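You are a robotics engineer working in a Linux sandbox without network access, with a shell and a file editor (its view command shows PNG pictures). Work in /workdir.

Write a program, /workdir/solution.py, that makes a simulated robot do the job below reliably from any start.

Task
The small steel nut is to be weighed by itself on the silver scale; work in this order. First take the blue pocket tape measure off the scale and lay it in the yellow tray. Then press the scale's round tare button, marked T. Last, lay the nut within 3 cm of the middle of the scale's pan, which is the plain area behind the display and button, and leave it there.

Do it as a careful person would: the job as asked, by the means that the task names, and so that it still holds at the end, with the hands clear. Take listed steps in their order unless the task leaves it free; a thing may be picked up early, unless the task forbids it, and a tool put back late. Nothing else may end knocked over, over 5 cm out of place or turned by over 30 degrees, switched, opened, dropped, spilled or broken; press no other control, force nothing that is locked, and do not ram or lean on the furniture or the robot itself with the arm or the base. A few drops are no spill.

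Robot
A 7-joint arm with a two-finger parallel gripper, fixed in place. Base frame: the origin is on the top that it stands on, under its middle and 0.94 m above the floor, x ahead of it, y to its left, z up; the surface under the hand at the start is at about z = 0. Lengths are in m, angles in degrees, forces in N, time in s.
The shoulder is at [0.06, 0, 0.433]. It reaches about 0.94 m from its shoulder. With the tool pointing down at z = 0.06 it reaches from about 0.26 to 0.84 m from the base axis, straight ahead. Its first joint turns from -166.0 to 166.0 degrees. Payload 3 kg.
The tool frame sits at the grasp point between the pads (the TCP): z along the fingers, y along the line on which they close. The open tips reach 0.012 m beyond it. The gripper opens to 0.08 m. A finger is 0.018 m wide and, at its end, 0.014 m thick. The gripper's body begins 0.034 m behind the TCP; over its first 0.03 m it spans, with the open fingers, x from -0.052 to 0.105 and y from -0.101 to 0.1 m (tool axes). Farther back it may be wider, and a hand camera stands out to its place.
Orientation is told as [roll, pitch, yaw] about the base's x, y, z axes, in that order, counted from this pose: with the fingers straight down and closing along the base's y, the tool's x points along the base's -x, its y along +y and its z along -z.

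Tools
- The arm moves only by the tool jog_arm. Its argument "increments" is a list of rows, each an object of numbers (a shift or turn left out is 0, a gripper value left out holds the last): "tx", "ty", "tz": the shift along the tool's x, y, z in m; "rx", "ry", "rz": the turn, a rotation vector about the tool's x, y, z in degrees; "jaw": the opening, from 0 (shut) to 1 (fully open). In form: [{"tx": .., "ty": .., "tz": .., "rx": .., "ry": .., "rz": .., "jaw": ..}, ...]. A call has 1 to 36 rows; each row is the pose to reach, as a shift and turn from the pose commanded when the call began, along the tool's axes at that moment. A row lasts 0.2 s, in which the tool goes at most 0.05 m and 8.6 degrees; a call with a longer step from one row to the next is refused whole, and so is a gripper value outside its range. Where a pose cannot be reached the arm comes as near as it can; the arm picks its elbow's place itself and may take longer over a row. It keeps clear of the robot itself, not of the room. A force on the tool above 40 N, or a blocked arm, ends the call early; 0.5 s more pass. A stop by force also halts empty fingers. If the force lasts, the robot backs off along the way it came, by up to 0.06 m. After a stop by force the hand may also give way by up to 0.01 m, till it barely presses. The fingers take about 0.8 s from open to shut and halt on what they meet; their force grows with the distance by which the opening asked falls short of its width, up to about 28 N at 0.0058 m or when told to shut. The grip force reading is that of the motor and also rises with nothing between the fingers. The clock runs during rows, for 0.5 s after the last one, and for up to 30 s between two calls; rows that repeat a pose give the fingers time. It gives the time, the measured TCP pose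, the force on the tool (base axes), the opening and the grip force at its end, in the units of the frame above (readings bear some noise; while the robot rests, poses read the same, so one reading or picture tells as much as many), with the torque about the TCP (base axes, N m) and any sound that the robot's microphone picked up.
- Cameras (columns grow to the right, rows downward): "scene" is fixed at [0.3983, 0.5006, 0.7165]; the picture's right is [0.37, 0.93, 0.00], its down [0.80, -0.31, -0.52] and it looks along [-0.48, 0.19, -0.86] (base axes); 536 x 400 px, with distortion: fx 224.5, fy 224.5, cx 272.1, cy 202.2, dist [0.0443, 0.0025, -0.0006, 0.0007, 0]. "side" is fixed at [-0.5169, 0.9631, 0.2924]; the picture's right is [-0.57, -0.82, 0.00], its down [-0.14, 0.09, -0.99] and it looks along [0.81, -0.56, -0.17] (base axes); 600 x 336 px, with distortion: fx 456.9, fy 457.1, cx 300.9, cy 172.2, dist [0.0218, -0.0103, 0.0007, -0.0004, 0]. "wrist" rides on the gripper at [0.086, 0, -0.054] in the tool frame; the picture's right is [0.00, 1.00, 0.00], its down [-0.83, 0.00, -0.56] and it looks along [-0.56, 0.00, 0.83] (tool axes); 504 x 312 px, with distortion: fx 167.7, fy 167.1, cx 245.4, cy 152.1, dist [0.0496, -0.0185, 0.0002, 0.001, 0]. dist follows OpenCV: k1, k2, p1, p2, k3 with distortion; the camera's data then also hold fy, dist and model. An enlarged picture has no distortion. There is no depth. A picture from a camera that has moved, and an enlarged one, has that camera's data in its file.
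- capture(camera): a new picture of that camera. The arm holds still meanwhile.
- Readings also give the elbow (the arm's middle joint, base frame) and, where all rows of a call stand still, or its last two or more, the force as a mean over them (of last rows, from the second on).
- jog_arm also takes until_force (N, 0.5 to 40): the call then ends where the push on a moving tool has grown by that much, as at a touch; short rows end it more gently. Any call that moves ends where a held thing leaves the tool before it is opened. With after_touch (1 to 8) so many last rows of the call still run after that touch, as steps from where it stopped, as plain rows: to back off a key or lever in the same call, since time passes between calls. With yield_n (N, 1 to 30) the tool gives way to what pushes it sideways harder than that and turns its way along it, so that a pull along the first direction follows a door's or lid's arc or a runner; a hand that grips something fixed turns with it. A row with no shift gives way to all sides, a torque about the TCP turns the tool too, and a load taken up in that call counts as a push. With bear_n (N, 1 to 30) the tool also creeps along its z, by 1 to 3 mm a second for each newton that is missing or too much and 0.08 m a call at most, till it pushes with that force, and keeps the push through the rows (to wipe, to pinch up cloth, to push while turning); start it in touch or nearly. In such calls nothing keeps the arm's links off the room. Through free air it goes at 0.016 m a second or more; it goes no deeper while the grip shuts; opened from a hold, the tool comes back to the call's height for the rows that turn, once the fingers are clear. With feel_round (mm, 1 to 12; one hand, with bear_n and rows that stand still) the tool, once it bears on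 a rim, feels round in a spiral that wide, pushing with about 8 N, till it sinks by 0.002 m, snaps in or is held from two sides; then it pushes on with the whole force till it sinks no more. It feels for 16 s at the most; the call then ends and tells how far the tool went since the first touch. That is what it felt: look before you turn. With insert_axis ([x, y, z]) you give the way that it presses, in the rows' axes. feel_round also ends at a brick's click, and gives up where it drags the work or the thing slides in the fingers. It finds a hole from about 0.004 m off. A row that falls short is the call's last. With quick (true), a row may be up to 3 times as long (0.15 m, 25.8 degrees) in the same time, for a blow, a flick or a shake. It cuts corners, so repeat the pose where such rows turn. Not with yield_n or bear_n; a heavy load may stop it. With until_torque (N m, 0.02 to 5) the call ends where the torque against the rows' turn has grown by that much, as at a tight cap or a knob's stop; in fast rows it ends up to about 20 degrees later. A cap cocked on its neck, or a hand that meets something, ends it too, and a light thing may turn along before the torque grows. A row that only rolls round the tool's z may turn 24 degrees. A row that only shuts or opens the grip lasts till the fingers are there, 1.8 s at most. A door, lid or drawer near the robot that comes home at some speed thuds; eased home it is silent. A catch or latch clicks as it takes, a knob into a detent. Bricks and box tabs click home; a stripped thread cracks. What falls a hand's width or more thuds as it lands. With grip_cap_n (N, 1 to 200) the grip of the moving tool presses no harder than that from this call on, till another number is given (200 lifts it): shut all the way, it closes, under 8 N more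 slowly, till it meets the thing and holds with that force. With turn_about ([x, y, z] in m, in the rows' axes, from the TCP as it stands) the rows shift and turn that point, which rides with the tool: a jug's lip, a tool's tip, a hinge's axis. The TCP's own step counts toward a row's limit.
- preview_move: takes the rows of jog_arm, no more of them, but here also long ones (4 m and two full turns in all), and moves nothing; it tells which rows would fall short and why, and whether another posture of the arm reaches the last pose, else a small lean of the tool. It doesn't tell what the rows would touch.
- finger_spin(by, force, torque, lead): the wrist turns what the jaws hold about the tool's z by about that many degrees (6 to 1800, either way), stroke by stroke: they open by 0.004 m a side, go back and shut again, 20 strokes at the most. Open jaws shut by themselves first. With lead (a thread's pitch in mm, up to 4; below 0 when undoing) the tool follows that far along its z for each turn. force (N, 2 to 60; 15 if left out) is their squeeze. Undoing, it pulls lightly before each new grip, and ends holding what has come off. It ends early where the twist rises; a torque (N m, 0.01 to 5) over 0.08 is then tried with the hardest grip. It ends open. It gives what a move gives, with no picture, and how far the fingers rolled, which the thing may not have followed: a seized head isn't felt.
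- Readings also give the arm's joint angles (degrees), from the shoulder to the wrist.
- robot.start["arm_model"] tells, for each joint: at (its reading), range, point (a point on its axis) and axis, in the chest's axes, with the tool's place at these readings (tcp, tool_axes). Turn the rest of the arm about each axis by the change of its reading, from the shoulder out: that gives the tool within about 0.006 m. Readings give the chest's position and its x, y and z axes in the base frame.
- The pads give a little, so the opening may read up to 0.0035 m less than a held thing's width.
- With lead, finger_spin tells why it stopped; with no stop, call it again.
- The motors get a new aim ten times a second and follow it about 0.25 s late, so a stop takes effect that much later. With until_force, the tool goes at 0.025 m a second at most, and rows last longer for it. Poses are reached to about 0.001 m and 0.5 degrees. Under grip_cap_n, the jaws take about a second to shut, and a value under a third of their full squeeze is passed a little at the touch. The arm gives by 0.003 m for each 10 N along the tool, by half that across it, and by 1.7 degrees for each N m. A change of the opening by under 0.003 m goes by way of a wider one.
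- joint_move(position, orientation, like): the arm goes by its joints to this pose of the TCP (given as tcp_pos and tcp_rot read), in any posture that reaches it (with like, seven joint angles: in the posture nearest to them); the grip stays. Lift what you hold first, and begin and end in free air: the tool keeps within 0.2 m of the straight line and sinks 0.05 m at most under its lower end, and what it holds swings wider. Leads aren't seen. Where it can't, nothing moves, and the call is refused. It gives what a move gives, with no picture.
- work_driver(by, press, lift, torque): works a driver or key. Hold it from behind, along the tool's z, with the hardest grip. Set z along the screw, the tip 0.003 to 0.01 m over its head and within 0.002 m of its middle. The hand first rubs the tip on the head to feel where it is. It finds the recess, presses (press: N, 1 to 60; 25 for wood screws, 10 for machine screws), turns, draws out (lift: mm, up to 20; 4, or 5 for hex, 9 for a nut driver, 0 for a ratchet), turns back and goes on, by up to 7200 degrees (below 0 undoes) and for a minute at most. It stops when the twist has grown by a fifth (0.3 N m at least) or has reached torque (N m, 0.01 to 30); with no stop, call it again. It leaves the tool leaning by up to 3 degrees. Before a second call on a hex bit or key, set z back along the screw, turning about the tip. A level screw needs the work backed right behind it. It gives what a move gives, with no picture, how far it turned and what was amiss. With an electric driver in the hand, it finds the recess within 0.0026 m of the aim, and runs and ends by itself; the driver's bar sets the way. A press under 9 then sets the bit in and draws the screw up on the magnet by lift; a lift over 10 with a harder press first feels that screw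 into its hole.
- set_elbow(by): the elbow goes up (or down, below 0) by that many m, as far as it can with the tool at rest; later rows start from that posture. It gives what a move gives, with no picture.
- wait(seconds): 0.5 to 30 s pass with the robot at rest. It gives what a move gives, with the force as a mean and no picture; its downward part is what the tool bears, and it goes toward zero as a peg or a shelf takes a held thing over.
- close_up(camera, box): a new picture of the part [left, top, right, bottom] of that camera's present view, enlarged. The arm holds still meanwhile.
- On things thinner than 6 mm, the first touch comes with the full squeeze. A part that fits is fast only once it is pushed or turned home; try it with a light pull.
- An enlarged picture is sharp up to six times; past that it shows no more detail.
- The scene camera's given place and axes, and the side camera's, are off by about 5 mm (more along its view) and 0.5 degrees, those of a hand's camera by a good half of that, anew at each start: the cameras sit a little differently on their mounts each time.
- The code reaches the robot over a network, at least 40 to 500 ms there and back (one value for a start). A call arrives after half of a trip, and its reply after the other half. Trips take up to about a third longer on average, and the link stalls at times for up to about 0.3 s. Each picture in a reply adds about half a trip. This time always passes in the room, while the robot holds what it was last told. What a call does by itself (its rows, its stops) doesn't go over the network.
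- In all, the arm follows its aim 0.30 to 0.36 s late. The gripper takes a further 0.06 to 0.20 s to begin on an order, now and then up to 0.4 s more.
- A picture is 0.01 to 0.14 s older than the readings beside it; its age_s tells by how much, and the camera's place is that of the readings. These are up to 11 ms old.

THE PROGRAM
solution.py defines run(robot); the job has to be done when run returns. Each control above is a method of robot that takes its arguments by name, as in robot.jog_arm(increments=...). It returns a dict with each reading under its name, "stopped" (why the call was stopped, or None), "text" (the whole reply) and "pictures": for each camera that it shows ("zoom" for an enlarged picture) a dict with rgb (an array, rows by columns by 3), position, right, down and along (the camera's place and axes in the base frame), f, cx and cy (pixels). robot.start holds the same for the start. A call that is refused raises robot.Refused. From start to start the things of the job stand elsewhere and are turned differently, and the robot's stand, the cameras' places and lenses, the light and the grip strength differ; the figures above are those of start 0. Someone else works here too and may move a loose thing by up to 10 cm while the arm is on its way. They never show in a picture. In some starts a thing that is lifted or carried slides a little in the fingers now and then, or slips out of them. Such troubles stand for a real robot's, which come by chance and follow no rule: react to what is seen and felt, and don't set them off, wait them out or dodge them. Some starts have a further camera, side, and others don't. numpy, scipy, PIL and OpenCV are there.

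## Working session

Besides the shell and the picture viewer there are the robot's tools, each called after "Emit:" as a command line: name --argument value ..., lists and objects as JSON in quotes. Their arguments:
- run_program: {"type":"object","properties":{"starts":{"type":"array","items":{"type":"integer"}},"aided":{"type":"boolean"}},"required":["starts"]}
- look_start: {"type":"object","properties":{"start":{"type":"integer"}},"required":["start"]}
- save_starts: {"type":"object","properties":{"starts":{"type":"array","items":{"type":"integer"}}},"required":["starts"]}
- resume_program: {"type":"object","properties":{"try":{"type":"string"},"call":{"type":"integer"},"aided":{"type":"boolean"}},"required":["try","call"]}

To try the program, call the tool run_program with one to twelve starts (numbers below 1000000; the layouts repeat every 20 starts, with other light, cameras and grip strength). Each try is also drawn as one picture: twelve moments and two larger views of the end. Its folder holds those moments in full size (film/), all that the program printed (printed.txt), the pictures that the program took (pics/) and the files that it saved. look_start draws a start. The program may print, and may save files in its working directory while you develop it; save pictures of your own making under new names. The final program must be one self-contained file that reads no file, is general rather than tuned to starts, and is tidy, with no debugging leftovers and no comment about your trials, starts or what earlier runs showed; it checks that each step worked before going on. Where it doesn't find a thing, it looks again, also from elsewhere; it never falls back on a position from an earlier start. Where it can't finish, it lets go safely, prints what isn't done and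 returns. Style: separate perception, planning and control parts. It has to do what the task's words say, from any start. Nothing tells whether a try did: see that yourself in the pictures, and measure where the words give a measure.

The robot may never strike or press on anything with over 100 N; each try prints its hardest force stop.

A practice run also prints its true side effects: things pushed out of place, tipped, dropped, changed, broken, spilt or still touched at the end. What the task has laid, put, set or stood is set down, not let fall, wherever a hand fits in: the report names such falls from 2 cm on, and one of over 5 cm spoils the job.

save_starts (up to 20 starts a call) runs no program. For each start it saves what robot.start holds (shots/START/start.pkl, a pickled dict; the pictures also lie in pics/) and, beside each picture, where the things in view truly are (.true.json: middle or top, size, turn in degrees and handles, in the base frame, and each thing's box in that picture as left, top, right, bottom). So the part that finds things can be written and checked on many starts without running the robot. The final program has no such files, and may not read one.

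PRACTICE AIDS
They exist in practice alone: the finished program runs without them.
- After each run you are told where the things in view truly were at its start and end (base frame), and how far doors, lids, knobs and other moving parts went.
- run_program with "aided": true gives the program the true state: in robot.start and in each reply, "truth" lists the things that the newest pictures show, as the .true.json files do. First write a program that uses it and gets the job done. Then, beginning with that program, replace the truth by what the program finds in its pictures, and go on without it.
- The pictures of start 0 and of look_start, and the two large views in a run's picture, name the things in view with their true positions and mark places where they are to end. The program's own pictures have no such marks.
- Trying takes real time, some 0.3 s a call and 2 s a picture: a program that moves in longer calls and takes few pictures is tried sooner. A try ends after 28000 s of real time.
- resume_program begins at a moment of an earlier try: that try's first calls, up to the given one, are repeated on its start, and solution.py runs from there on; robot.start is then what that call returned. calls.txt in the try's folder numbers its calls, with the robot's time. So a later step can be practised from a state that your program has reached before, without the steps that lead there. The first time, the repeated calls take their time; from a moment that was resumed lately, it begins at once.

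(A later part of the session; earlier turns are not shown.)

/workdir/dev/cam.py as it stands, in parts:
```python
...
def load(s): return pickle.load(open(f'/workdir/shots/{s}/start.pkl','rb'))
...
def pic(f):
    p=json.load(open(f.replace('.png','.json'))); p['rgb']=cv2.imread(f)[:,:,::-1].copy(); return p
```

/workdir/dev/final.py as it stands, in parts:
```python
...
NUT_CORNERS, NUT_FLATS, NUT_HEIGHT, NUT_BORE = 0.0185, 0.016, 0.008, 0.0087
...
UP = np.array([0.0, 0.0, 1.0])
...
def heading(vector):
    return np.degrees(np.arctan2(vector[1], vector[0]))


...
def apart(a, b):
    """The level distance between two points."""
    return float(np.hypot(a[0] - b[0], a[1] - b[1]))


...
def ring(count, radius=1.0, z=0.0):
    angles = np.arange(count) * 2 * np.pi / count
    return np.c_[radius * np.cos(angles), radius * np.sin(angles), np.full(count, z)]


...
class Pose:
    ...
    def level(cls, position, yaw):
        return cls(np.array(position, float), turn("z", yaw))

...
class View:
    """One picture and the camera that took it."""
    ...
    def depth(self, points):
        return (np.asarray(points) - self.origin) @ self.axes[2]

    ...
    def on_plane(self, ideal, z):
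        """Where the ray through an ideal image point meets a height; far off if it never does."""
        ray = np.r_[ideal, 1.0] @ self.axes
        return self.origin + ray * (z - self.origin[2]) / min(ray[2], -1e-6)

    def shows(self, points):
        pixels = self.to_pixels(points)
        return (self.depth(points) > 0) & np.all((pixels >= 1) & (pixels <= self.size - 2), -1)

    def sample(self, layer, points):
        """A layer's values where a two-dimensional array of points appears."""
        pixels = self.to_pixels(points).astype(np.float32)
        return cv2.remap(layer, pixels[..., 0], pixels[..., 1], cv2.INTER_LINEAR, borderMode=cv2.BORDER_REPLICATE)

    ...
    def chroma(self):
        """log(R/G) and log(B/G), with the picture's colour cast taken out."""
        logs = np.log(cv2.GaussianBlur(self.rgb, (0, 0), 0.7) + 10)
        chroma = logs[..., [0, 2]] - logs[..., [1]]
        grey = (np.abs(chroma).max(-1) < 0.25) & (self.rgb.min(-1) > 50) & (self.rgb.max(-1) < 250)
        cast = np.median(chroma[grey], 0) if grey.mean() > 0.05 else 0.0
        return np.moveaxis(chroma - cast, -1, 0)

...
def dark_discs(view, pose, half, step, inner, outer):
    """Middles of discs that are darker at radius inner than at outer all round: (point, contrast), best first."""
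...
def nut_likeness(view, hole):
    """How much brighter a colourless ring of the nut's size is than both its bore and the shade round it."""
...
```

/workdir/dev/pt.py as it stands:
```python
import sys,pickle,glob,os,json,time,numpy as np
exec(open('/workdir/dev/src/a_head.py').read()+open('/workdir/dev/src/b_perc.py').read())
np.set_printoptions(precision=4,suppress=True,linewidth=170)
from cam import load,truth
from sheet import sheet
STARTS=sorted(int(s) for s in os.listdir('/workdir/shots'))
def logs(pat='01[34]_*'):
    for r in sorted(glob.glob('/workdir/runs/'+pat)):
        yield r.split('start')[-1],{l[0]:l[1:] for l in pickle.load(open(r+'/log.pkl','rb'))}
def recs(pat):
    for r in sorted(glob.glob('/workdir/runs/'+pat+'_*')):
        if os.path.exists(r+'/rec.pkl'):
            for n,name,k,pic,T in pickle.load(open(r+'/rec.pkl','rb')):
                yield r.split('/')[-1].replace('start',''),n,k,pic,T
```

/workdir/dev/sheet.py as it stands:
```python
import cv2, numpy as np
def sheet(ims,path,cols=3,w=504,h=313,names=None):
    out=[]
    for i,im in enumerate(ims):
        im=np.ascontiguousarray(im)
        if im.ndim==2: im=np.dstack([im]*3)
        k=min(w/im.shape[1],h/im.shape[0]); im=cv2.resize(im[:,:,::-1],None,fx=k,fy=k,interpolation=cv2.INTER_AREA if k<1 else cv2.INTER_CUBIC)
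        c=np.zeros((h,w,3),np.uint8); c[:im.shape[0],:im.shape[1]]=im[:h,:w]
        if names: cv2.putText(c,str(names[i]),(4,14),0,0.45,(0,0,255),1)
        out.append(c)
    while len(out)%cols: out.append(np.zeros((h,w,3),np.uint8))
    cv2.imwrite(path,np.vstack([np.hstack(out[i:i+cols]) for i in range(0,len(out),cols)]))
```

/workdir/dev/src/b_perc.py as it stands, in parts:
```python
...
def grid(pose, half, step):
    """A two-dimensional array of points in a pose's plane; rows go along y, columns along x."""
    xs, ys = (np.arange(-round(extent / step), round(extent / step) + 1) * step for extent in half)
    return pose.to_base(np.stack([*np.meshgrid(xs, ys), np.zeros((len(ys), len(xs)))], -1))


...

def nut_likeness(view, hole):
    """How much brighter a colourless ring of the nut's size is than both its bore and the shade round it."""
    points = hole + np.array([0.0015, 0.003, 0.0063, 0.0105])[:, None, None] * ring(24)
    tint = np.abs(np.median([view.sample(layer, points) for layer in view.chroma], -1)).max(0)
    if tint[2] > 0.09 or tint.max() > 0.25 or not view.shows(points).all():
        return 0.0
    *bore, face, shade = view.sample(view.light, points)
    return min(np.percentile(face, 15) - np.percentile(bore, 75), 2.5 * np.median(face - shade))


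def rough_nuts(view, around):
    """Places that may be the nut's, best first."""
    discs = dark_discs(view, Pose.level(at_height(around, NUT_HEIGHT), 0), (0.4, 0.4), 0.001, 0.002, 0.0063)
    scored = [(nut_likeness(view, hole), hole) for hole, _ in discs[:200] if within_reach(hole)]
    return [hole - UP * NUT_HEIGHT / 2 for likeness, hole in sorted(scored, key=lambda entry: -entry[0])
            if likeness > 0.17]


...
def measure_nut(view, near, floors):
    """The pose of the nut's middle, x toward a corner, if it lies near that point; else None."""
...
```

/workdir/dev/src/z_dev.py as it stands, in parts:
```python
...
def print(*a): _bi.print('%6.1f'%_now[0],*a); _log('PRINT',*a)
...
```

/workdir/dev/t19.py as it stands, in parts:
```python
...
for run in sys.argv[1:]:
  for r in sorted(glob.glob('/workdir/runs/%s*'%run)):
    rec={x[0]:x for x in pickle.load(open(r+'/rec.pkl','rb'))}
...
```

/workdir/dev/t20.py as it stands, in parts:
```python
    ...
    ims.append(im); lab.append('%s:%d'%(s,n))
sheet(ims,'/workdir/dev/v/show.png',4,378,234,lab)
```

Emit:
run_program --starts '[300,301,302,303,304,305,306,307,308,309,310,311]' --aided true

```text
start 300: the program ran to its end; ended at 163 s after 96 calls; force stops 0; side effects: none; picture: runs/025_start300/film.png
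truly, at the start (base frame, m): pocket tape measure middle [0.335, 0.679, 0.034], turned -135.0 degrees; yellow to test tray top [0.044, 0.46, 0.002], turned -53.0 degrees; parts scale tare button middle [0.225, 0.715, 0.019], slid to -0.0 (shut 0.0, open 0.002); nut middle [0.163, 0.658, 0.004], turned -135.0 degrees; parts scale pan top [0.338, 0.68, 0.018], turned -135.0 degrees; yellow tray middle [0.044, 0.46, 0.018], turned -53.0 degrees; work glove middle [0.343, 0.465, 0.011]; paper towel roll middle [0.375, 0.24, 0.105], turned -135.0 degrees; parts scale middle [0.325, 0.693, 0.009], turned -135.0 degrees
truly, at the end (base frame, m): pocket tape measure middle [0.035, 0.454, 0.02], turned -135.0 degrees; yellow to test tray top [0.044, 0.461, 0.002], turned -53.0 degrees; parts scale tare button middle [0.225, 0.715, 0.019], slid to -0.0 (shut 0.0, open 0.002); nut middle [0.335, 0.678, 0.022], turned -172.0 degrees; parts scale pan top [0.338, 0.68, 0.018], turned -135.0 degrees; yellow tray middle [0.044, 0.461, 0.018], turned -53.0 degrees; work glove middle [0.343, 0.465, 0.011]; paper towel roll middle [0.375, 0.24, 0.105], turned -135.0 degrees; parts scale middle [0.325, 0.693, 0.009], turned -135.0 degrees
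truly, parts that move: parts scale tare button slides from 0 (shut) to 2 (open) mm: -0 at the start, -0 to 2 on the way, -0 at the end; laptop lid turns from 0 (shut) to 125 (open) degrees: 96 at the start, 96 to 96 on the way, 96 at the end
 154.9 Done: the tape measure is in the tray, the scale is tared, and the nut lies on its pan.
 162.5 calls 96 pics 36 previews 7 real 227 cpu 7

start 301: the program ran to its end; ended at 144 s after 101 calls; force stops 0; side effects: none; picture: runs/025_start301/film.png
truly, at the start (base frame, m): pocket tape measure middle [0.441, 0.643, 0.034], turned -135.0 degrees; yellow to test tray top [0.189, 0.259, 0.002], turned -171.0 degrees; parts scale tare button middle [0.331, 0.68, 0.019], slid to -0.0 (shut 0.0, open 0.002); nut middle [0.269, 0.622, 0.004], turned -135.0 degrees; parts scale pan top [0.444, 0.645, 0.018], turned -135.0 degrees; paper towel roll middle [0.481, 0.204, 0.105], turned -135.0 degrees; long cardboard box middle [0.647, 0.138, 0.068], turned -143.0 degrees; laptop power supply middle [0.361, 0.021, 0.014], turned -135.0 degrees; right monitor screen middle [0.811, 0.093, 0.402], turned to 2.9 degrees (shut -4.0, open 14.0); work glove middle [0.449, 0.43, 0.011]; laptop lead middle [0.664, 0.322, 0.005]; yellow tray middle [0.189, 0.259, 0.018], turned -171.0 degrees; pack of surface wipes middle [0.385, -0.145, 0.027], turned -131.0 degrees; fuse carton middle [0.53, -0.247, 0.208], turned -140.0 degrees; right monitor middle [0.826, 0.073, 0.172], turned -142.0 degrees
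truly, at the end (base frame, m): pocket tape measure middle [0.187, 0.258, 0.02], turned -175.0 degrees; yellow to test tray top [0.189, 0.259, 0.002], turned -171.0 degrees; parts scale tare button middle [0.331, 0.68, 0.019], slid to -0.0 (shut 0.0, open 0.002); nut middle [0.445, 0.643, 0.022], turned -120.0 degrees; parts scale pan top [0.444, 0.645, 0.018], turned -135.0 degrees; yellow tray middle [0.189, 0.259, 0.018], turned -171.0 degrees; paper towel roll middle [0.481, 0.204, 0.105], turned -135.0 degrees; laptop power supply middle [0.361, 0.021, 0.014], turned -135.0 degrees; work glove middle [0.449, 0.43, 0.011]
truly, parts that move: parts scale tare button slides from 0 (shut) to 2 (open) mm: -0 at the start, -0 to 2 on the way, -0 at the end; right monitor screen turns from -4 (shut) to 14 (open) degrees: 2.9 at the start, 2.9 to 2.9 on the way, 2.9 at the end; pull-out desk tray slides from 0 (shut) to 250 (open) mm: 0 at the start, 0 to 0 on the way, 0 at the end; laptop lid turns from 0 (shut) to 125 (open) degrees: 96 at the start, 96 to 96 on the way, 96 at the end
 136.8 Done: the tape measure is in the tray, the scale is tared, and the nut lies on its pan.
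 144.3 calls 101 pics 37 previews 10 real 220 cpu 7

start 302: the program ran to its end; ended at 128 s after 98 calls; force stops 0; side effects: none; picture: runs/025_start302/film.png
truly, at the start (base frame, m): pocket tape measure middle [0.441, 0.643, 0.034], turned -135.0 degrees; yellow to test tray top [0.156, 0.557, 0.002], turned 130.0 degrees; parts scale tare button middle [0.331, 0.68, 0.019], slid to -0.0 (shut 0.0, open 0.002); nut middle [0.269, 0.622, 0.004], turned -135.0 degrees; parts scale pan top [0.444, 0.645, 0.018], turned -135.0 degrees; yellow tray middle [0.156, 0.557, 0.018], turned 130.0 degrees; work glove middle [0.449, 0.43, 0.011]; parts scale middle [0.431, 0.658, 0.009], turned -135.0 degrees; paper towel roll middle [0.481, 0.204, 0.105], turned -135.0 degrees
truly, at the end (base frame, m): pocket tape measure middle [0.154, 0.556, 0.02], turned -135.0 degrees; yellow to test tray top [0.156, 0.557, 0.002], turned 130.0 degrees; parts scale tare button middle [0.331, 0.68, 0.019], slid to -0.0 (shut 0.0, open 0.002); nut middle [0.445, 0.644, 0.022], turned -121.0 degrees; parts scale pan top [0.444, 0.645, 0.018], turned -135.0 degrees; yellow tray middle [0.156, 0.557, 0.018], turned 130.0 degrees; parts scale middle [0.431, 0.658, 0.009], turned -135.0 degrees; work glove middle [0.449, 0.43, 0.011]; pull-out desk tray middle [0.432, 0.572, -0.099], slid to 0.0 (shut 0.0, open 0.25)
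truly, parts that move: parts scale tare button slides from 0 (shut) to 2 (open) mm: -0 at the start, -0 to 2 on the way, -0 at the end; pull-out desk tray slides from 0 (shut) to 250 (open) mm: 0 at the start, 0 to 0 on the way, 0 at the end; laptop lid turns from 0 (shut) to 125 (open) degrees: 96 at the start, 96 to 96 on the way, 96 at the end
 124.1 Done: the tape measure is in the tray, the scale is tared, and the nut lies on its pan.
 128.4 calls 98 pics 37 previews 7 real 201 cpu 7

start 303: the program ran to its end; ended at 157 s after 90 calls; force stops 0; side effects: none; picture: runs/025_start303/film.png
truly, at the start (base frame, m): pocket tape measure middle [0.405, 0.608, 0.034], turned -135.0 degrees; yellow to test tray top [0.159, 0.292, 0.002], turned 79.0 degrees; parts scale tare button middle [0.296, 0.644, 0.019], slid to -0.0 (shut 0.0, open 0.002); nut middle [0.233, 0.587, 0.004], turned -135.0 degrees; parts scale pan top [0.408, 0.61, 0.018], turned -135.0 degrees; yellow tray middle [0.159, 0.292, 0.018], turned 79.0 degrees
truly, at the end (base frame, m): pocket tape measure middle [0.153, 0.291, 0.02], turned -147.0 degrees; yellow to test tray top [0.159, 0.292, 0.002], turned 79.0 degrees; parts scale tare button middle [0.296, 0.644, 0.019], slid to -0.0 (shut 0.0, open 0.002); nut middle [0.407, 0.608, 0.022], turned -119.0 degrees; parts scale pan top [0.408, 0.61, 0.018], turned -135.0 degrees; yellow tray middle [0.159, 0.292, 0.018], turned 79.0 degrees; paper towel roll middle [0.445, 0.169, 0.105], turned -135.0 degrees; work glove middle [0.414, 0.395, 0.011]; laptop power supply middle [0.325, -0.014, 0.014], turned -135.0 degrees; parts scale middle [0.396, 0.623, 0.009], turned -135.0 degrees
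truly, parts that move: parts scale tare button slides from 0 (shut) to 2 (open) mm: -0 at the start, -0 to 2 on the way, -0 at the end; laptop lid turns from 0 (shut) to 125 (open) degrees: 96 at the start, 96 to 96 on the way, 96 at the end
 150.9 Done: the tape measure is in the tray, the scale is tared, and the nut lies on its pan.
 156.8 calls 90 pics 33 previews 7 real 224 cpu 7

start 304: the program ran to its end; ended at 168 s after 100 calls; force stops 0; side effects: none; picture: runs/025_start304/film.png
truly, at the start (base frame, m): pocket tape measure middle [0.405, 0.608, 0.034], turned -135.0 degrees; yellow to test tray top [0.035, 0.397, 0.002], turned 98.0 degrees; parts scale tare button middle [0.296, 0.644, 0.019], slid to -0.0 (shut 0.0, open 0.002); nut middle [0.233, 0.587, 0.004], turned -135.0 degrees; parts scale pan top [0.408, 0.61, 0.018], turned -135.0 degrees; paper towel roll middle [0.445, 0.169, 0.105], turned -135.0 degrees; work glove middle [0.414, 0.395, 0.011]; laptop lead middle [0.628, 0.286, 0.005]; long cardboard box middle [0.612, 0.103, 0.068], turned -143.0 degrees; parts scale middle [0.396, 0.622, 0.009], turned -135.0 degrees; laptop power supply middle [0.325, -0.014, 0.014], turned -135.0 degrees; pull-out desk tray middle [0.397, 0.537, -0.099], slid to 0.0 (shut 0.0, open 0.25); yellow tray middle [0.035, 0.397, 0.018], turned 98.0 degrees
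truly, at the end (base frame, m): pocket tape measure middle [0.03, 0.39, 0.02], turned -135.0 degrees; yellow to test tray top [0.034, 0.397, 0.002], turned 98.0 degrees; parts scale tare button middle [0.296, 0.644, 0.019], slid to -0.0 (shut 0.0, open 0.002); nut middle [0.411, 0.609, 0.022], turned -120.0 degrees; parts scale pan top [0.408, 0.61, 0.018], turned -135.0 degrees; yellow tray middle [0.034, 0.397, 0.018], turned 98.0 degrees; work glove middle [0.414, 0.395, 0.011]
truly, parts that move: parts scale tare button slides from 0 (shut) to 2 (open) mm: -0 at the start, -0 to 2 on the way, -0 at the end; pull-out desk tray slides from 0 (shut) to 250 (open) mm: 0 at the start, 0 to 0 on the way, 0 at the end; laptop lid turns from 0 (shut) to 125 (open) degrees: 96 at the start, 96 to 96 on the way, 96 at the end
 160.2 Done: the tape measure is in the tray, the scale is tared, and the nut lies on its pan.
 168.0 calls 100 pics 38 previews 7 real 243 cpu 7

start 305: the program ran to its end; ended at 127 s after 92 calls; force stops 0; side effects: none; picture: runs/025_start305/film.png
truly, at the start (base frame, m): pocket tape measure middle [0.406, 0.608, 0.034], turned -135.0 degrees; yellow to test tray top [0.107, 0.419, 0.002], turned -23.0 degrees; parts scale tare button middle [0.296, 0.644, 0.019], slid to -0.0 (shut 0.0, open 0.002); nut middle [0.233, 0.587, 0.004], turned -135.0 degrees; parts scale pan top [0.409, 0.61, 0.018], turned -135.0 degrees; paper towel roll middle [0.445, 0.169, 0.105], turned -135.0 degrees; work glove middle [0.414, 0.395, 0.011]; parts scale middle [0.396, 0.622, 0.009], turned -135.0 degrees; laptop lead middle [0.628, 0.286, 0.005]; yellow tray middle [0.107, 0.419, 0.018], turned -23.0 degrees;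 long cardboard box middle [0.612, 0.103, 0.068], turned -143.0 degrees
truly, at the end (base frame, m): pocket tape measure middle [0.102, 0.414, 0.02], turned -135.0 degrees; yellow to test tray top [0.107, 0.419, 0.002], turned -23.0 degrees; parts scale tare button middle [0.296, 0.644, 0.019], slid to -0.0 (shut 0.0, open 0.002); nut middle [0.411, 0.612, 0.022], turned -119.0 degrees; parts scale pan top [0.409, 0.61, 0.018], turned -135.0 degrees; yellow tray middle [0.107, 0.419, 0.018], turned -23.0 degrees; work glove middle [0.414, 0.395, 0.011]; parts scale middle [0.396, 0.622, 0.009], turned -135.0 degrees; paper towel roll middle [0.445, 0.169, 0.105], turned -135.0 degrees; pull-out desk tray middle [0.397, 0.537, -0.099], slid to 0.0 (shut 0.0, open 0.25)
truly, parts that move: parts scale tare button slides from 0 (shut) to 2 (open) mm: -0 at the start, -0 to 2 on the way, -0 at the end; pull-out desk tray slides from 0 (shut) to 250 (open) mm: 0 at the start, 0 to 0 on the way, 0 at the end; laptop lid turns from 0 (shut) to 125 (open) degrees: 96 at the start, 96 to 96 on the way, 96 at the end
 122.4 Done: the tape measure is in the tray, the scale is tared, and the nut lies on its pan.
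 126.9 calls 92 pics 34 previews 7 real 193 cpu 7

start 306: the program ran to its end; ended at 212 s after 134 calls; force stops 0; side effects: none; picture: runs/025_start306/film.png
truly, at the start (base frame, m): pocket tape measure middle [0.405, 0.679, 0.034], turned -135.0 degrees; yellow to test tray top [0.036, 0.459, 0.002], turned -21.0 degrees; parts scale tare button middle [0.296, 0.715, 0.019], slid to -0.0 (shut 0.0, open 0.002); nut middle [0.233, 0.658, 0.004], turned -135.0 degrees; parts scale pan top [0.408, 0.68, 0.018], turned -135.0 degrees; yellow tray middle [0.036, 0.459, 0.018], turned -21.0 degrees
truly, at the end (base frame, m): pocket tape measure middle [0.025, 0.448, 0.02], turned -131.0 degrees; yellow to test tray top [0.036, 0.459, 0.002], turned -21.0 degrees; parts scale tare button middle [0.296, 0.715, 0.019], slid to -0.0 (shut 0.0, open 0.002); nut middle [0.407, 0.68, 0.022], turned -177.0 degrees; parts scale pan top [0.408, 0.68, 0.018], turned -135.0 degrees; yellow tray middle [0.036, 0.459, 0.018], turned -21.0 degrees; work glove middle [0.414, 0.465, 0.011]
truly, parts that move: parts scale tare button slides from 0 (shut) to 2 (open) mm: -0 at the start, -0 to 2 on the way, -0 at the end; laptop lid turns from 0 (shut) to 125 (open) degrees: 96 at the start, 96 to 96 on the way, 96 at the end
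  64.5 Trying again to lay the tape measure in the tray: the tape measure slipped out of the fingers.
 206.4 Done: the tape measure is in the tray, the scale is tared, and the nut lies on its pan.
 212.1 calls 134 pics 48 previews 10 real 302 cpu 10

start 307: the program ran to its end; ended at 143 s after 107 calls; force stops 0; side effects: none; picture: runs/025_start307/film.png
truly, at the start (base frame, m): pocket tape measure middle [0.335, 0.608, 0.034], turned -135.0 degrees; yellow to test tray top [-0.006, 0.352, 0.002], turned -34.0 degrees; parts scale tare button middle [0.225, 0.644, 0.019], slid to -0.0 (shut 0.0, open 0.002); nut middle [0.163, 0.587, 0.004], turned -135.0 degrees; parts scale pan top [0.338, 0.61, 0.018], turned -135.0 degrees; work glove middle [0.343, 0.395, 0.011]; yellow tray middle [-0.006, 0.352, 0.018], turned -34.0 degrees; parts scale middle [0.325, 0.622, 0.009], turned -135.0 degrees; paper towel roll middle [0.375, 0.169, 0.105], turned -135.0 degrees
truly, at the end (base frame, m): pocket tape measure middle [-0.014, 0.345, 0.02], turned -135.0 degrees; yellow to test tray top [-0.006, 0.352, 0.002], turned -34.0 degrees; parts scale tare button middle [0.225, 0.644, 0.019], slid to -0.0 (shut 0.0, open 0.002); nut middle [0.34, 0.611, 0.022], turned -175.0 degrees; parts scale pan top [0.338, 0.61, 0.018], turned -135.0 degrees; yellow tray middle [-0.006, 0.352, 0.018], turned -34.0 degrees; work glove middle [0.343, 0.395, 0.011]; paper towel roll middle [0.375, 0.169, 0.105], turned -135.0 degrees
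truly, parts that move: parts scale tare button slides from 0 (shut) to 2 (open) mm: -0 at the start, -0 to 2 on the way, -0 at the end; laptop lid turns from 0 (shut) to 125 (open) degrees: 96 at the start, 96 to 96 on the way, 96 at the end
 137.1 Done: the tape measure is in the tray, the scale is tared, and the nut lies on its pan.
 143.2 calls 107 pics 42 previews 8 real 225 cpu 8

start 308: the program ran to its end; ended at 144 s after 95 calls; force stops 0; side effects: none; picture: runs/025_start308/film.png
truly, at the start (base frame, m): pocket tape measure middle [0.37, 0.714, 0.034], turned -135.0 degrees; yellow to test tray top [0.163, 0.348, 0.002], turned -114.0 degrees; parts scale tare button middle [0.261, 0.75, 0.019], slid to -0.0 (shut 0.0, open 0.002); nut middle [0.198, 0.693, 0.004], turned -135.0 degrees; parts scale pan top [0.373, 0.716, 0.018], turned -135.0 degrees; yellow tray middle [0.163, 0.348, 0.018], turned -114.0 degrees; work glove middle [0.378, 0.501, 0.011]; paper towel roll middle [0.41, 0.275, 0.105], turned -135.0 degrees; parts scale middle [0.36, 0.729, 0.009], turned -135.0 degrees
truly, at the end (base frame, m): pocket tape measure middle [0.155, 0.347, 0.02], turned -135.0 degrees; yellow to test tray top [0.163, 0.348, 0.002], turned -114.0 degrees; parts scale tare button middle [0.261, 0.75, 0.019], slid to -0.0 (shut 0.0, open 0.002); nut middle [0.371, 0.712, 0.022], turned -174.0 degrees; parts scale pan top [0.373, 0.716, 0.018], turned -135.0 degrees; yellow tray middle [0.163, 0.348, 0.018], turned -114.0 degrees; paper towel roll middle [0.41, 0.275, 0.105], turned -135.0 degrees; work glove middle [0.378, 0.501, 0.011]; laptop power supply middle [0.29, 0.092, 0.014], turned -135.0 degrees
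truly, parts that move: parts scale tare button slides from 0 (shut) to 2 (open) mm: -0 at the start, -0 to 2 on the way, -0 at the end; laptop lid turns from 0 (shut) to 125 (open) degrees: 96 at the start, 96 to 96 on the way, 96 at the end
 136.8 Done: the tape measure is in the tray, the scale is tared, and the nut lies on its pan.
 143.6 calls 95 pics 35 previews 8 real 217 cpu 7

start 309: the program ran to its end; ended at 220 s after 134 calls; force stops 0; side effects: none; picture: runs/025_start309/film.png
truly, at the start (base frame, m): pocket tape measure middle [0.405, 0.679, 0.034], turned -135.0 degrees; yellow to test tray top [0.115, 0.482, 0.002], turned 160.0 degrees; parts scale tare button middle [0.296, 0.715, 0.019], slid to -0.0 (shut 0.0, open 0.002); nut middle [0.233, 0.658, 0.004], turned -135.0 degrees; parts scale pan top [0.408, 0.68, 0.018], turned -135.0 degrees; yellow tray middle [0.115, 0.482, 0.018], turned 160.0 degrees
truly, at the end (base frame, m): pocket tape measure middle [0.109, 0.477, 0.02], turned -135.0 degrees; yellow to test tray top [0.115, 0.482, 0.002], turned 160.0 degrees; parts scale tare button middle [0.296, 0.715, 0.019], slid to -0.0 (shut 0.0, open 0.002); nut middle [0.408, 0.68, 0.022], turned -117.0 degrees; parts scale pan top [0.408, 0.68, 0.018], turned -135.0 degrees; yellow tray middle [0.115, 0.482, 0.018], turned 160.0 degrees; work glove middle [0.414, 0.465, 0.011]; parts scale middle [0.396, 0.693, 0.009], turned -135.0 degrees; paper towel roll middle [0.445, 0.24, 0.105], turned -135.0 degrees; pull-out desk tray middle [0.396, 0.608, -0.099], slid to 0.0 (shut 0.0, open 0.25)
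truly, parts that move: parts scale tare button slides from 0 (shut) to 2 (open) mm: -0 at the start, -0 to 2 on the way, -0 at the end; pull-out desk tray slides from 0 (shut) to 250 (open) mm: 0 at the start, 0 to 0 on the way, 0 at the end; laptop lid turns from 0 (shut) to 125 (open) degrees: 96 at the start, 96 to 96 on the way, 96 at the end
 147.2 Trying again to lay the nut on the middle of the pan: the nut slipped out of the fingers.
 213.2 Done: the tape measure is in the tray, the scale is tared, and the nut lies on its pan.
 219.3 calls 134 pics 53 previews 10 real 316 cpu 12

start 310: the program ran to its end; ended at 157 s after 94 calls; force stops 0; side effects: none; picture: runs/025_start310/film.png
truly, at the start (base frame, m): pocket tape measure middle [0.405, 0.608, 0.034], turned -135.0 degrees; yellow to test tray top [0.019, 0.366, 0.002], turned -153.0 degrees; parts scale tare button middle [0.296, 0.644, 0.019], slid to -0.0 (shut 0.0, open 0.002); nut middle [0.233, 0.587, 0.004], turned -135.0 degrees; parts scale pan top [0.408, 0.61, 0.018], turned -135.0 degrees; yellow tray middle [0.019, 0.366, 0.018], turned -153.0 degrees
truly, at the end (base frame, m): pocket tape measure middle [0.013, 0.36, 0.02], turned -135.0 degrees; yellow to test tray top [0.019, 0.366, 0.002], turned -153.0 degrees; parts scale tare button middle [0.296, 0.644, 0.019], slid to -0.0 (shut 0.0, open 0.002); nut middle [0.408, 0.607, 0.022], turned -120.0 degrees; parts scale pan top [0.408, 0.61, 0.018], turned -135.0 degrees; yellow tray middle [0.019, 0.366, 0.018], turned -153.0 degrees; work glove middle [0.414, 0.395, 0.011]
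truly, parts that move: parts scale tare button slides from 0 (shut) to 2 (open) mm: -0 at the start, -0 to 2 on the way, -0 at the end; laptop lid turns from 0 (shut) to 125 (open) degrees: 96 at the start, 96 to 96 on the way, 96 at the end
 149.9 Done: the tape measure is in the tray, the scale is tared, and the nut lies on its pan.
 157.3 calls 94 pics 35 previews 6 real 221 cpu 7

start 311: the program ran to its end; ended at 145 s after 104 calls; force stops 0; side effects: none; picture: runs/025_start311/film.png
truly, at the start (base frame, m): pocket tape measure middle [0.717, 0.193, 0.034], turned 180.0 degrees; yellow to test tray top [0.214, 0.297, 0.002], turned -26.0 degrees; parts scale tare button middle [0.665, 0.296, 0.019], slid to -0.0 (shut 0.0, open 0.002); nut middle [0.58, 0.3, 0.004], turned 180.0 degrees; parts scale pan top [0.72, 0.192, 0.018], turned 180.0 degrees; work glove middle [0.572, 0.036, 0.011]; parts scale middle [0.72, 0.21, 0.009], turned 180.0 degrees; paper towel roll middle [0.434, -0.146, 0.105], turned 180.0 degrees; yellow tray middle [0.214, 0.297, 0.018], turned -26.0 degrees; pull-out desk tray middle [0.66, 0.149, -0.099], slid to 0.0 (shut 0.0, open 0.25)
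truly, at the end (base frame, m): pocket tape measure middle [0.206, 0.3, 0.02], turned -180.0 degrees; yellow to test tray top [0.214, 0.297, 0.002], turned -26.0 degrees; parts scale tare button middle [0.665, 0.296, 0.019], slid to -0.0 (shut 0.0, open 0.002); nut middle [0.719, 0.191, 0.022], turned -164.0 degrees; parts scale pan top [0.72, 0.192, 0.018], turned 180.0 degrees; yellow tray middle [0.214, 0.297, 0.018], turned -26.0 degrees
truly, parts that move: parts scale tare button slides from 0 (shut) to 2 (open) mm: -0 at the start, -0 to 2 on the way, -0 at the end; pull-out desk tray slides from 0 (shut) to 250 (open) mm: 0 at the start, 0 to 0 on the way, 0 at the end; laptop lid turns from 0 (shut) to 125 (open) degrees: 96 at the start, 96 to 96 on the way, 96 at the end
 139.5 Done: the tape measure is in the tray, the scale is tared, and the nut lies on its pan.
 145.3 calls 104 pics 40 previews 7 real 223 cpu 8
```

```bash
cd /workdir; sed -n '/nut slipped/,$p' runs/025_start309/log.txt | cut -c1-150 | head -40; grep -B4 "nut slipped" runs/025_start309/log.txt | cut -c1-170; for r in runs/025*; do echo $r $(grep -c "measure_tape None" $r/log.txt) $(grep -c "measure_nut None" $r/log.txt) $(grep -A1 close_up $r/log.txt | grep -c "measure_scale None") $(grep -c "mount_error" $r/log.txt) $(grep display_gl $r/log.txt | awk '{print $NF}'); done
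```

```text
 147.2 PRINT Trying again to lay the nut on the middle of the pan: the nut slipped out of the fingers.
 149.4 93 jog_arm 6 {}  [0.3116, 0.6691, 0.1241] [0.0, 0.3, 54.3] F [-0.55, -0.21, 0.41] gap 0.0001   
 151.4 94 jog_arm 1 {} {'jaw': 1.0} [0.3115, 0.669, 0.1239] [0.0, 0.3, 54.3] F [0.08, 0.13, 0.09] gap 0.08   
 152.6 95 jog_arm 1 {} {'jaw': 1.0} [0.3115, 0.669, 0.1239] [0.0, 0.3, 54.3] F [-0.23, -0.54, -0.27] gap 0.08   
 154.8 96 jog_arm 6 {}  [0.3125, 0.6674, 0.1091] [0.0, 0.3, 69.2] F [0.16, 0.12, -0.09] gap 0.08   
 154.8 97 close_up {'camera': 'wrist', 'box': [200, 108, 290, 164]}
 154.8       measure_nut None
 154.8 98 capture {'camera': 'wrist'}
 154.8       measure_scale [0.4112 0.6915 0.018 ] yaw -129.2 tilt 0.0 err [-10.3  -5.9  -0. ] 5.8 truetilt None
 154.8       measure_tray None
 159.6 99 jog_arm 12 {}  [0.3098, 0.669, 0.1076] [-0.3, 0.1, 129.2] F [-0.27, 0.51, -0.09] gap 0.08   
 159.6 100 close_up {'camera': 'wrist', 'box': [198, 106, 289, 163]}
 159.6       measure_nut None
 159.6 101 capture {'camera': 'wrist'}
 159.6       measure_scale [0.4118 0.6851 0.018 ] yaw -132.9 tilt 0.0 err [-6.3 -0.9 -0. ] 2.1 truetilt None
 159.6       measure_tray [0.1195 0.4834 0.    ] yaw 69.8 tilt 0.0 err [-3.8 -2.8 -2. ] -0.2 truetilt None
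 159.6 102 close_up {'camera': 'wrist', 'box': [240, 130, 324, 182]}
 159.6       measure_nut [0.2588 0.6621 0.004 ] yaw 47.8 tilt 0.0 err [-1.4 -0.1  0. ] -1.2 truetilt 0
 164.3 103 jog_arm 6 {}  [0.2591, 0.661, 0.0898] [0.0, -0.2, 133.3] F [-0.11, 0.2, -0.54] gap 0.08   
 164.3 104 close_up {'camera': 'wrist', 'box': [194, 115, 292, 176]}
 164.3       measure_nut None
 164.3 105 capture {'camera': 'wrist'}
 164.3       measure_scale [0.4135 0.6929 0.018 ] yaw -128.7 tilt 0.0 err [-13.   -5.2  -0. ] 6.3 truetilt None
 164.3       measure_tray [0.1199 0.4837 0.    ] yaw 69.4 tilt 0.0 err [-4.1 -3.3 -2. ] -0.6 truetilt None
 171.1 106 jog_arm 20 {}  [0.2609, 0.6608, 0.0906] [0.3, 0.1, 13.4] F [0.09, 0.23, -0.4] gap 0.08   
 171.1 107 close_up {'camera': 'wrist', 'box': [196, 112, 294, 173]}
 171.1       measure_nut [0.257  0.6625 0.004 ] yaw 51.0 tilt 0.0 err [-0.5 -1.7  0. ] 2.0 truetilt 0
 171.1 108 preview_move every row is in reach
 174.9 109 jog_arm 9 {}  [0.2546, 0.6634, 0.0915] [-0.4, 0.1, 51.1] F [-0.09, 0.61, -0.24] gap 0.08   
 174.9 110 close_up {'camera': 'wrist', 'box': [193, 114, 291, 175]}
 174.9       measure_nut [0.2578 0.6621 0.004 ] yaw 49.8 tilt 0.0 err [-0.7 -0.9  0. ] 0.8 truetilt 0
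 178.0 111 jog_arm 7 {}  [0.2581, 0.6633, 0.0351] [0.0, -0.2, 51.1] F [0.13, 0.15, -0.31] gap 0.08   
 178.0 112 close_up {'camera': 'wrist', 'box': [174, 141, 311, 226]}
 178.0       measure_nut [0.258  0.6623 0.004 ] yaw 50.4 tilt 0.0 err [-1.  -0.8  0. ] 1.4 truetilt 0
 180.4 113 jog_arm 1 {} {'jaw': 0.42500000000000004} [0.2581, 0.6633, 0.0352] [0.0, -0.2, 51.1] F [0.08, -0.18, 0.04] gap 0.0339   
 184.5 114 jog_arm 18 {'until_force': 3}  [0.258, 0.6618, 0.0126] [0.3, 0.3, 51.0] F [0.1, 0.3, 0.3] gap 0.0339 stopped in row 16: the force on the to
 186.1 115 jog_arm 3 {}  [0.2569, 0.6615, 0.0134] [0.3, 0.3, 51.1] F [-0.15, -0.02, -0.35] gap 0.0339   
 187.7 116 jog_arm 1 {} {'jaw': 0.0} [0.2569, 0.6615, 0.0134] [0.3, 0.3, 51.1] F [-0.04, -0.16, -0.03] gap 0.0154   
 187.7 117 preview_move every row is in reach
 192.7 118 jog_arm 18 {}  [0.4093, 0.6784, 0.048] [0.1, 0.3, 62.3] F [-0.25, -0.18, 0.21] gap 0.0154   
 142.1 89 jog_arm 3 {}  [0.2329, 0.6589, 0.0133] [0.1, 0.1, 47.0] F [-0.28, 0.16, -0.04] gap 0.034   
 143.7 90 jog_arm 1 {} {'jaw': 0.0} [0.2329, 0.6589, 0.0132] [0.1, 0.1, 46.5] F [-0.18, -0.12, 0.09] gap 0.0159   
 143.7 91 preview_move every row is in reach
 147.2 92 jog_arm 20 {}  [0.3118, 0.6683, 0.0489] [-0.1, 0.3, 54.3] F [-0.3, -0.1, -0.1] gap 0.0001 stopped in row 12: the held thing left the tool; the commanded pose is
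 147.2 PRINT Trying again to lay the nut on the middle of the pan: the nut slipped out of the fingers.
runs/025_start300 0 0 0 1 2
runs/025_start301 0 0 0 1 2
runs/025_start302 0 1 0 1 2
runs/025_start303 0 0 0 1 2
runs/025_start304 0 2 0 1 2
runs/025_start305 0 0 0 1 2
runs/025_start306 0 1 0 1 2
runs/025_start307 0 2 0 1 2
runs/025_start308 0 0 0 1 2
runs/025_start309 0 4 0 1 2
runs/025_start310 0 1 0 1 2
runs/025_start311 0 1 0 1 2
```

View /workdir/runs/025_start309/film.png

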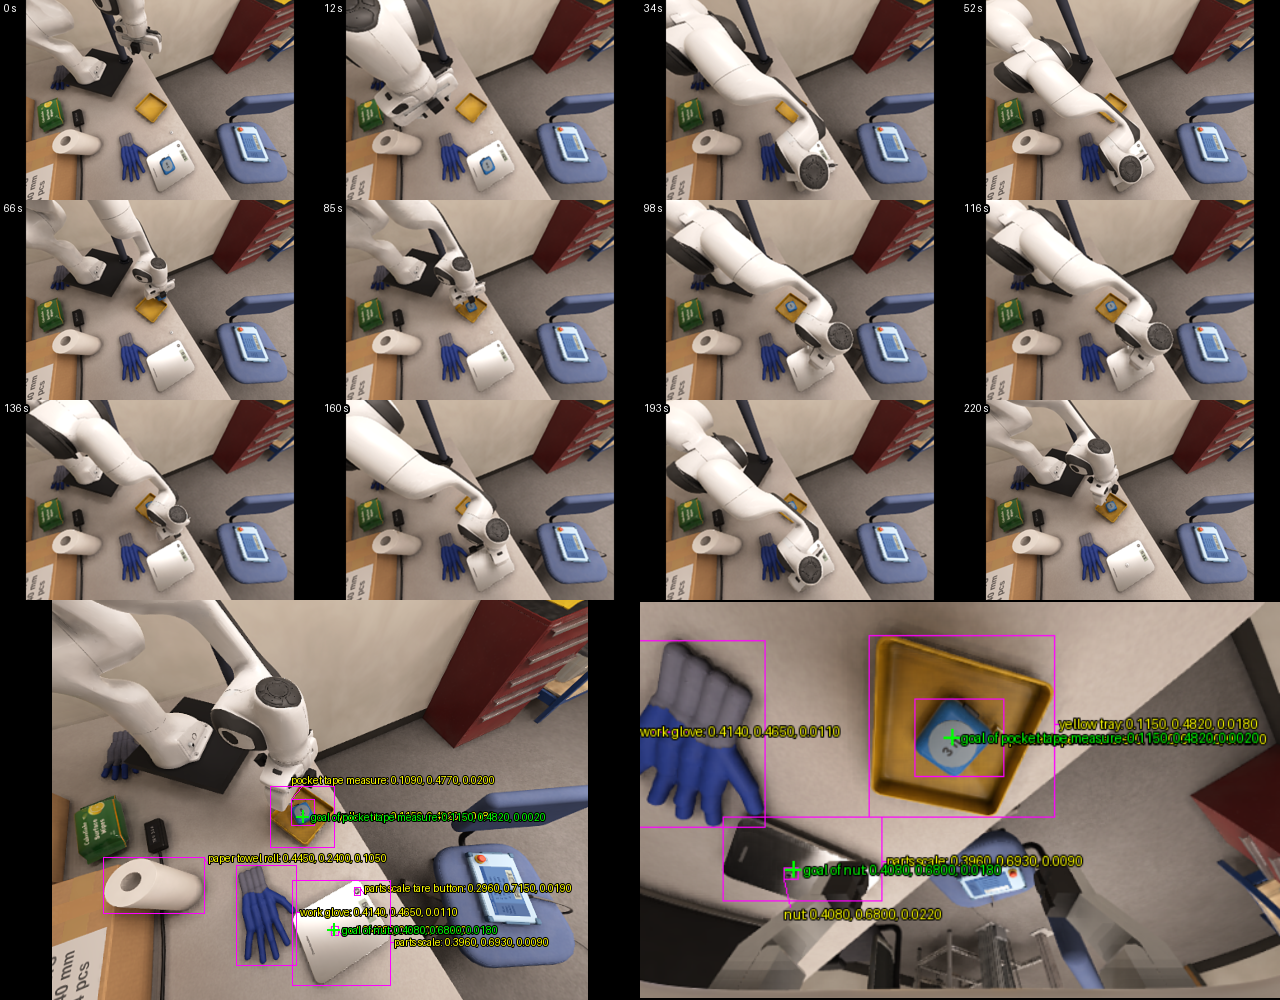

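```bash
cd /workdir/dev; cat > t21.py <<'EOF'
from pt import *
ims=[];lab=[];vals=[]
for run in sys.argv[1:]:
  for r in sorted(glob.glob('/workdir/runs/%s*'%run)):
    rec={x[0]:x for x in pickle.load(open(r+'/rec.pkl','rb'))}
    L=open(r+'/log.txt').read().split('\n')
    for i,l in enumerate(L):
        if 'measure_nut' in l and 'close_up' in L[i-1]:
            n=int(L[i-1].split()[1]); _,_,k,pic,T=rec[n]; t=T['nut']; c=np.array(t['centre']); v=View(pic)
            if t['tilt'] or apart(v.on_plane([0,0],c[2]),c)>0.024 or not v.shows(c[None]).all(): continue
            ds=dark_discs(v,Pose.level(c+UP*0.004,0),(0.03,0.03),0.0002,0.42*NUT_BORE,0.6*NUT_BORE)
            best=[(j,nut_likeness(v,h)) for j,(h,_) in enumerate(ds[:10]) if apart(h,c)<(0.012 if k['camera']=='wrist' else 0.024)]
            j,b=max(best,key=lambda x:x[1],default=(-1,-1))
            vals.append((k['camera']=='wrist',v.depth(c),c[2],b,j))
            if b<0.36 or j>2: ims.append(np.array(pic['rgb'])); lab.append('%s:%d %.2f j%d'%(r[-12:].replace('start',''),n,b,j))
V=np.array(vals)
for name,m in (('wrist near bench',(V[:,0]==1)&(V[:,1]<.25)&(V[:,2]<.01)),('wrist near pan',(V[:,0]==1)&(V[:,1]<.25)&(V[:,2]>.01)),('wrist far',(V[:,0]==1)&(V[:,1]>.25)),('scene',V[:,0]==0)):
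    if m.any(): print(name,m.sum(),np.percentile(V[m,3],[0,2,5,10,50]).round(2),'miss',np.mean((V[m,3]<=.28)|(V[m,4]>2)).round(3))
print(len(ims)); sheet(ims[:30],'/workdir/dev/v/show.png',6,252,156,lab[:30])
EOF
python t21.py 017 018 019 020 021 022 023 024 025
```

```text
wrist near bench 278 [0.   0.22 0.48 0.54 0.79] miss 0.029
wrist near pan 82 [0.5  0.54 0.59 0.6  0.72] miss 0.0
8
```

View /workdir/dev/v/show.png

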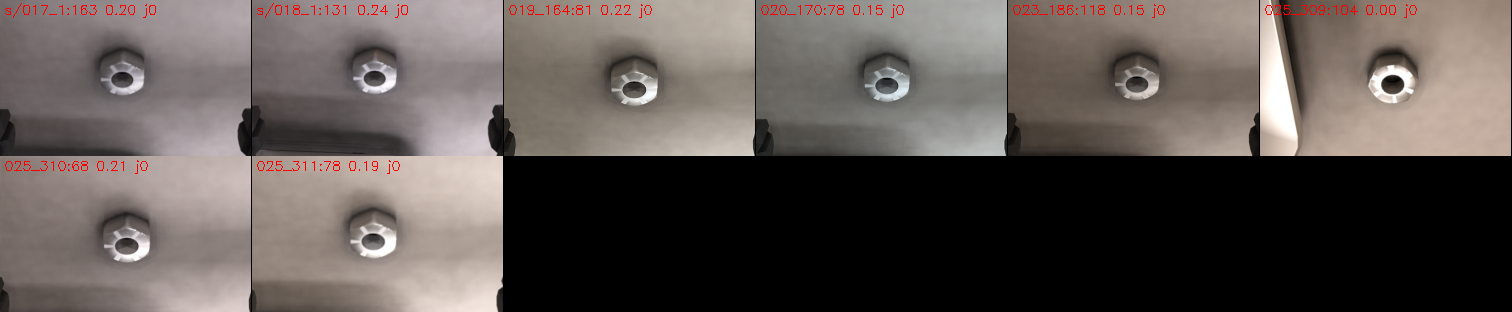

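```bash
cd /workdir/dev; cat > t22.py <<'EOF'
from pt import *
rows=[]
for run in sys.argv[1:]:
  for r in sorted(glob.glob('/workdir/runs/%s*'%run)):
    rec={x[0]:x for x in pickle.load(open(r+'/rec.pkl','rb'))}
    L=open(r+'/log.txt').read().split('\n')
    for i,l in enumerate(L):
        if 'measure_nut' in l and 'close_up' in L[i-1]:
            n=int(L[i-1].split()[1]); _,_,k,pic,T=rec[n]; t=T['nut']; c=np.array(t['centre']); v=View(pic)
            if t['tilt'] or apart(v.on_plane([0,0],c[2]),c)>0.024 or not v.shows(c[None]).all(): continue
            ds=dark_discs(v,Pose.level(c+UP*0.004,0),(0.03,0.03),0.0002,0.42*NUT_BORE,0.6*NUT_BORE)
            h=ds[0][0]
            points = h + np.array([0.0015, 0.003, 0.0063, 0.0105])[:, None, None] * ring(24)
            tint = np.median([v.sample(layer, points) for layer in v.chroma], -1)
            logs = np.log(cv2.GaussianBlur(v.rgb, (0, 0), 0.7) + 10); raw=logs[..., [0, 2]] - logs[..., [1]]
            cast=(raw[0,0]-v.chroma[:,0,0]); grey=(np.abs(raw).max(-1) < 0.25) & (v.rgb.min(-1) > 50) & (v.rgb.max(-1) < 250)
            rows.append((r[-12:],n,c[2],np.abs(tint).max(0)[2],np.abs(tint).max(),tint[:,2].round(2),cast.round(2),grey.mean().round(2)))
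A=np.array([r[3:5] for r in rows]); print(np.percentile(A,[50,90,99,100],axis=0).round(3))
for r in sorted(rows,key=lambda r:-max(r[3]/0.09,r[4]/0.25))[:14]: print(*[np.round(x,3) if not isinstance(x,str) else x for x in r])
C=np.array([r[6] for r in rows]); print('cast',C.min(0),C.max(0),'grey',np.percentile([r[7] for r in rows],[0,1,5]))
EOF
python t22.py 017 018 019 020 021 022 023 024 025
```

```text
[[0.042 0.044]
 [0.052 0.054]
 [0.07  0.097]
 [0.096 0.142]]
025_start309 104 0.004 0.096 0.096 [-0.1   0.07] [ 0.11 -0.08] 0.9
023_start188 137 0.004 0.076 0.076 [-0.08  0.03] [ 0.08 -0.03] 0.97
019_start167 78 0.004 0.074 0.074 [-0.07  0.06] [ 0.12 -0.12] 0.97
025_start307 71 0.004 0.07 0.07 [-0.07  0.04] [ 0.07 -0.04] 0.98
025_start307 79 0.004 0.07 0.07 [-0.07  0.04] [ 0.07 -0.04] 0.89
021_start182 238 0.004 0.067 0.067 [-0.06  0.07] [ 0.01 -0.05] 0.97
019_start160 88 0.004 0.065 0.065 [-0.07  0.06] [ 0.07 -0.07] 0.97
s/017_start8 102 0.004 0.065 0.065 [-0.06  0.06] [ 0.03 -0.07] 0.92
s/017_start8 99 0.004 0.064 0.064 [-0.06  0.06] [ 0.03 -0.06] 0.92
s/017_start8 88 0.004 0.063 0.063 [-0.06  0.06] [ 0.03 -0.06] 0.98
025_start307 82 0.004 0.062 0.062 [-0.06  0.04] [ 0.07 -0.04] 0.91
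024_start193 87 0.004 0.061 0.061 [-0.06  0.06] [ 0.1  -0.08] 0.97
021_start182 240 0.004 0.061 0.061 [-0.05  0.06] [ 0.01 -0.04] 0.94
/017_start15 81 0.004 0.059 0.059 [-0.06  0.04] [ 0.13 -0.06] 0.97
cast [-0.04 -0.14] [0.13 0.02] grey [0.69   0.7959 0.86  ]
```

```bash
cd /workdir/dev; cat t12.py
```

```text
from pt import *
def allpics():
    last={}
    R=list(recs('016'))+list(recs('015'))
    for s,n,k,pic,T in R: last[s]=T
    for s,n,k,pic,T in R: yield s,n,k['camera'],pic,last[s]
    for s,L in logs():
        for k in ('nut_z','end_z','nut','end','over_z','button_z','tape_z','over','after'):
            if k in L: yield s,k,'wrist',L[k][0],L[k][3]
ims=[];names=[]
for s,n,cam,pic,T in allpics():
    v=View(pic); nut=np.array(T['nut']['centre'])
    g=rough_nuts(v,np.array(T['parts scale pan']['top']))
    for p in g:
        if apart(p,nut)<0.025: continue
        m=measure_nut(v,p)
        if m:
            h=m.position+UP*0.004
            gr=grid(Pose.level(h,heading(v.axes[0])),(0.03,0.03),0.0004)[::-1]
            ims.append(v.sample(v.rgb,gr).astype(np.uint8)); names.append('%s %s %.2f'%(s,n,nut_likeness(v,h)))
            print(names[-1],m.position,apart(m.position,nut))
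sheet(ims,'v/a.png',6,200,200,names)
```

```bash
cd /workdir/dev; cat > t23.py <<'EOF'
from pt import *
import re
src=open('src/b_perc.py').read()
i=src.index('def nut_likeness'); j=src.index('def rough_nuts'); exec(re.sub(r'tint\[2\] > [0-9.]+','tint[2] > 0.15',src[i:j]))
from multiprocessing import Pool
def job(a):
    s,n,k,pic,T=a
    if 'nut' not in T or 'parts scale pan' not in T: return []
    v=View(pic); nut=np.array(T['nut']['centre']); out=[]
    for p in rough_nuts(v,np.array(T['parts scale pan']['top']))[:4]:
        if apart(p,nut)<0.03: continue
        m=measure_nut(v,p,[])
        if m and apart(m.position,nut)>0.03:
            h=m.position+UP*0.004
            points = h + np.array([0.0063])[:, None, None] * ring(24)
            tint = np.abs(np.median([v.sample(layer, points) for layer in v.chroma], -1)).max()
            gr=grid(Pose.level(h,heading(v.axes[0])),(0.03,0.03),0.0004)[::-1]
            out.append((v.sample(v.rgb,gr).astype(np.uint8),'%s %s %.2f t%.2f'%(s,n,nut_likeness(v,h),tint),v.focal[0]/v.depth(h)/1000))
    return out
A=[a for pat in sys.argv[1:] for a in recs(pat)]
with Pool(2) as P: R=[x for r in P.map(job,A,8) for x in r]
print(len(A),len(R)); [print(r[1],round(r[2],1)) for r in R[:40]]
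if R: sheet([r[0] for r in R[:32]],'v/show.png',8,190,190,[r[1] for r in R[:32]])
EOF
timeout 570 python t23.py 024 025
```

```text
1061 0
```

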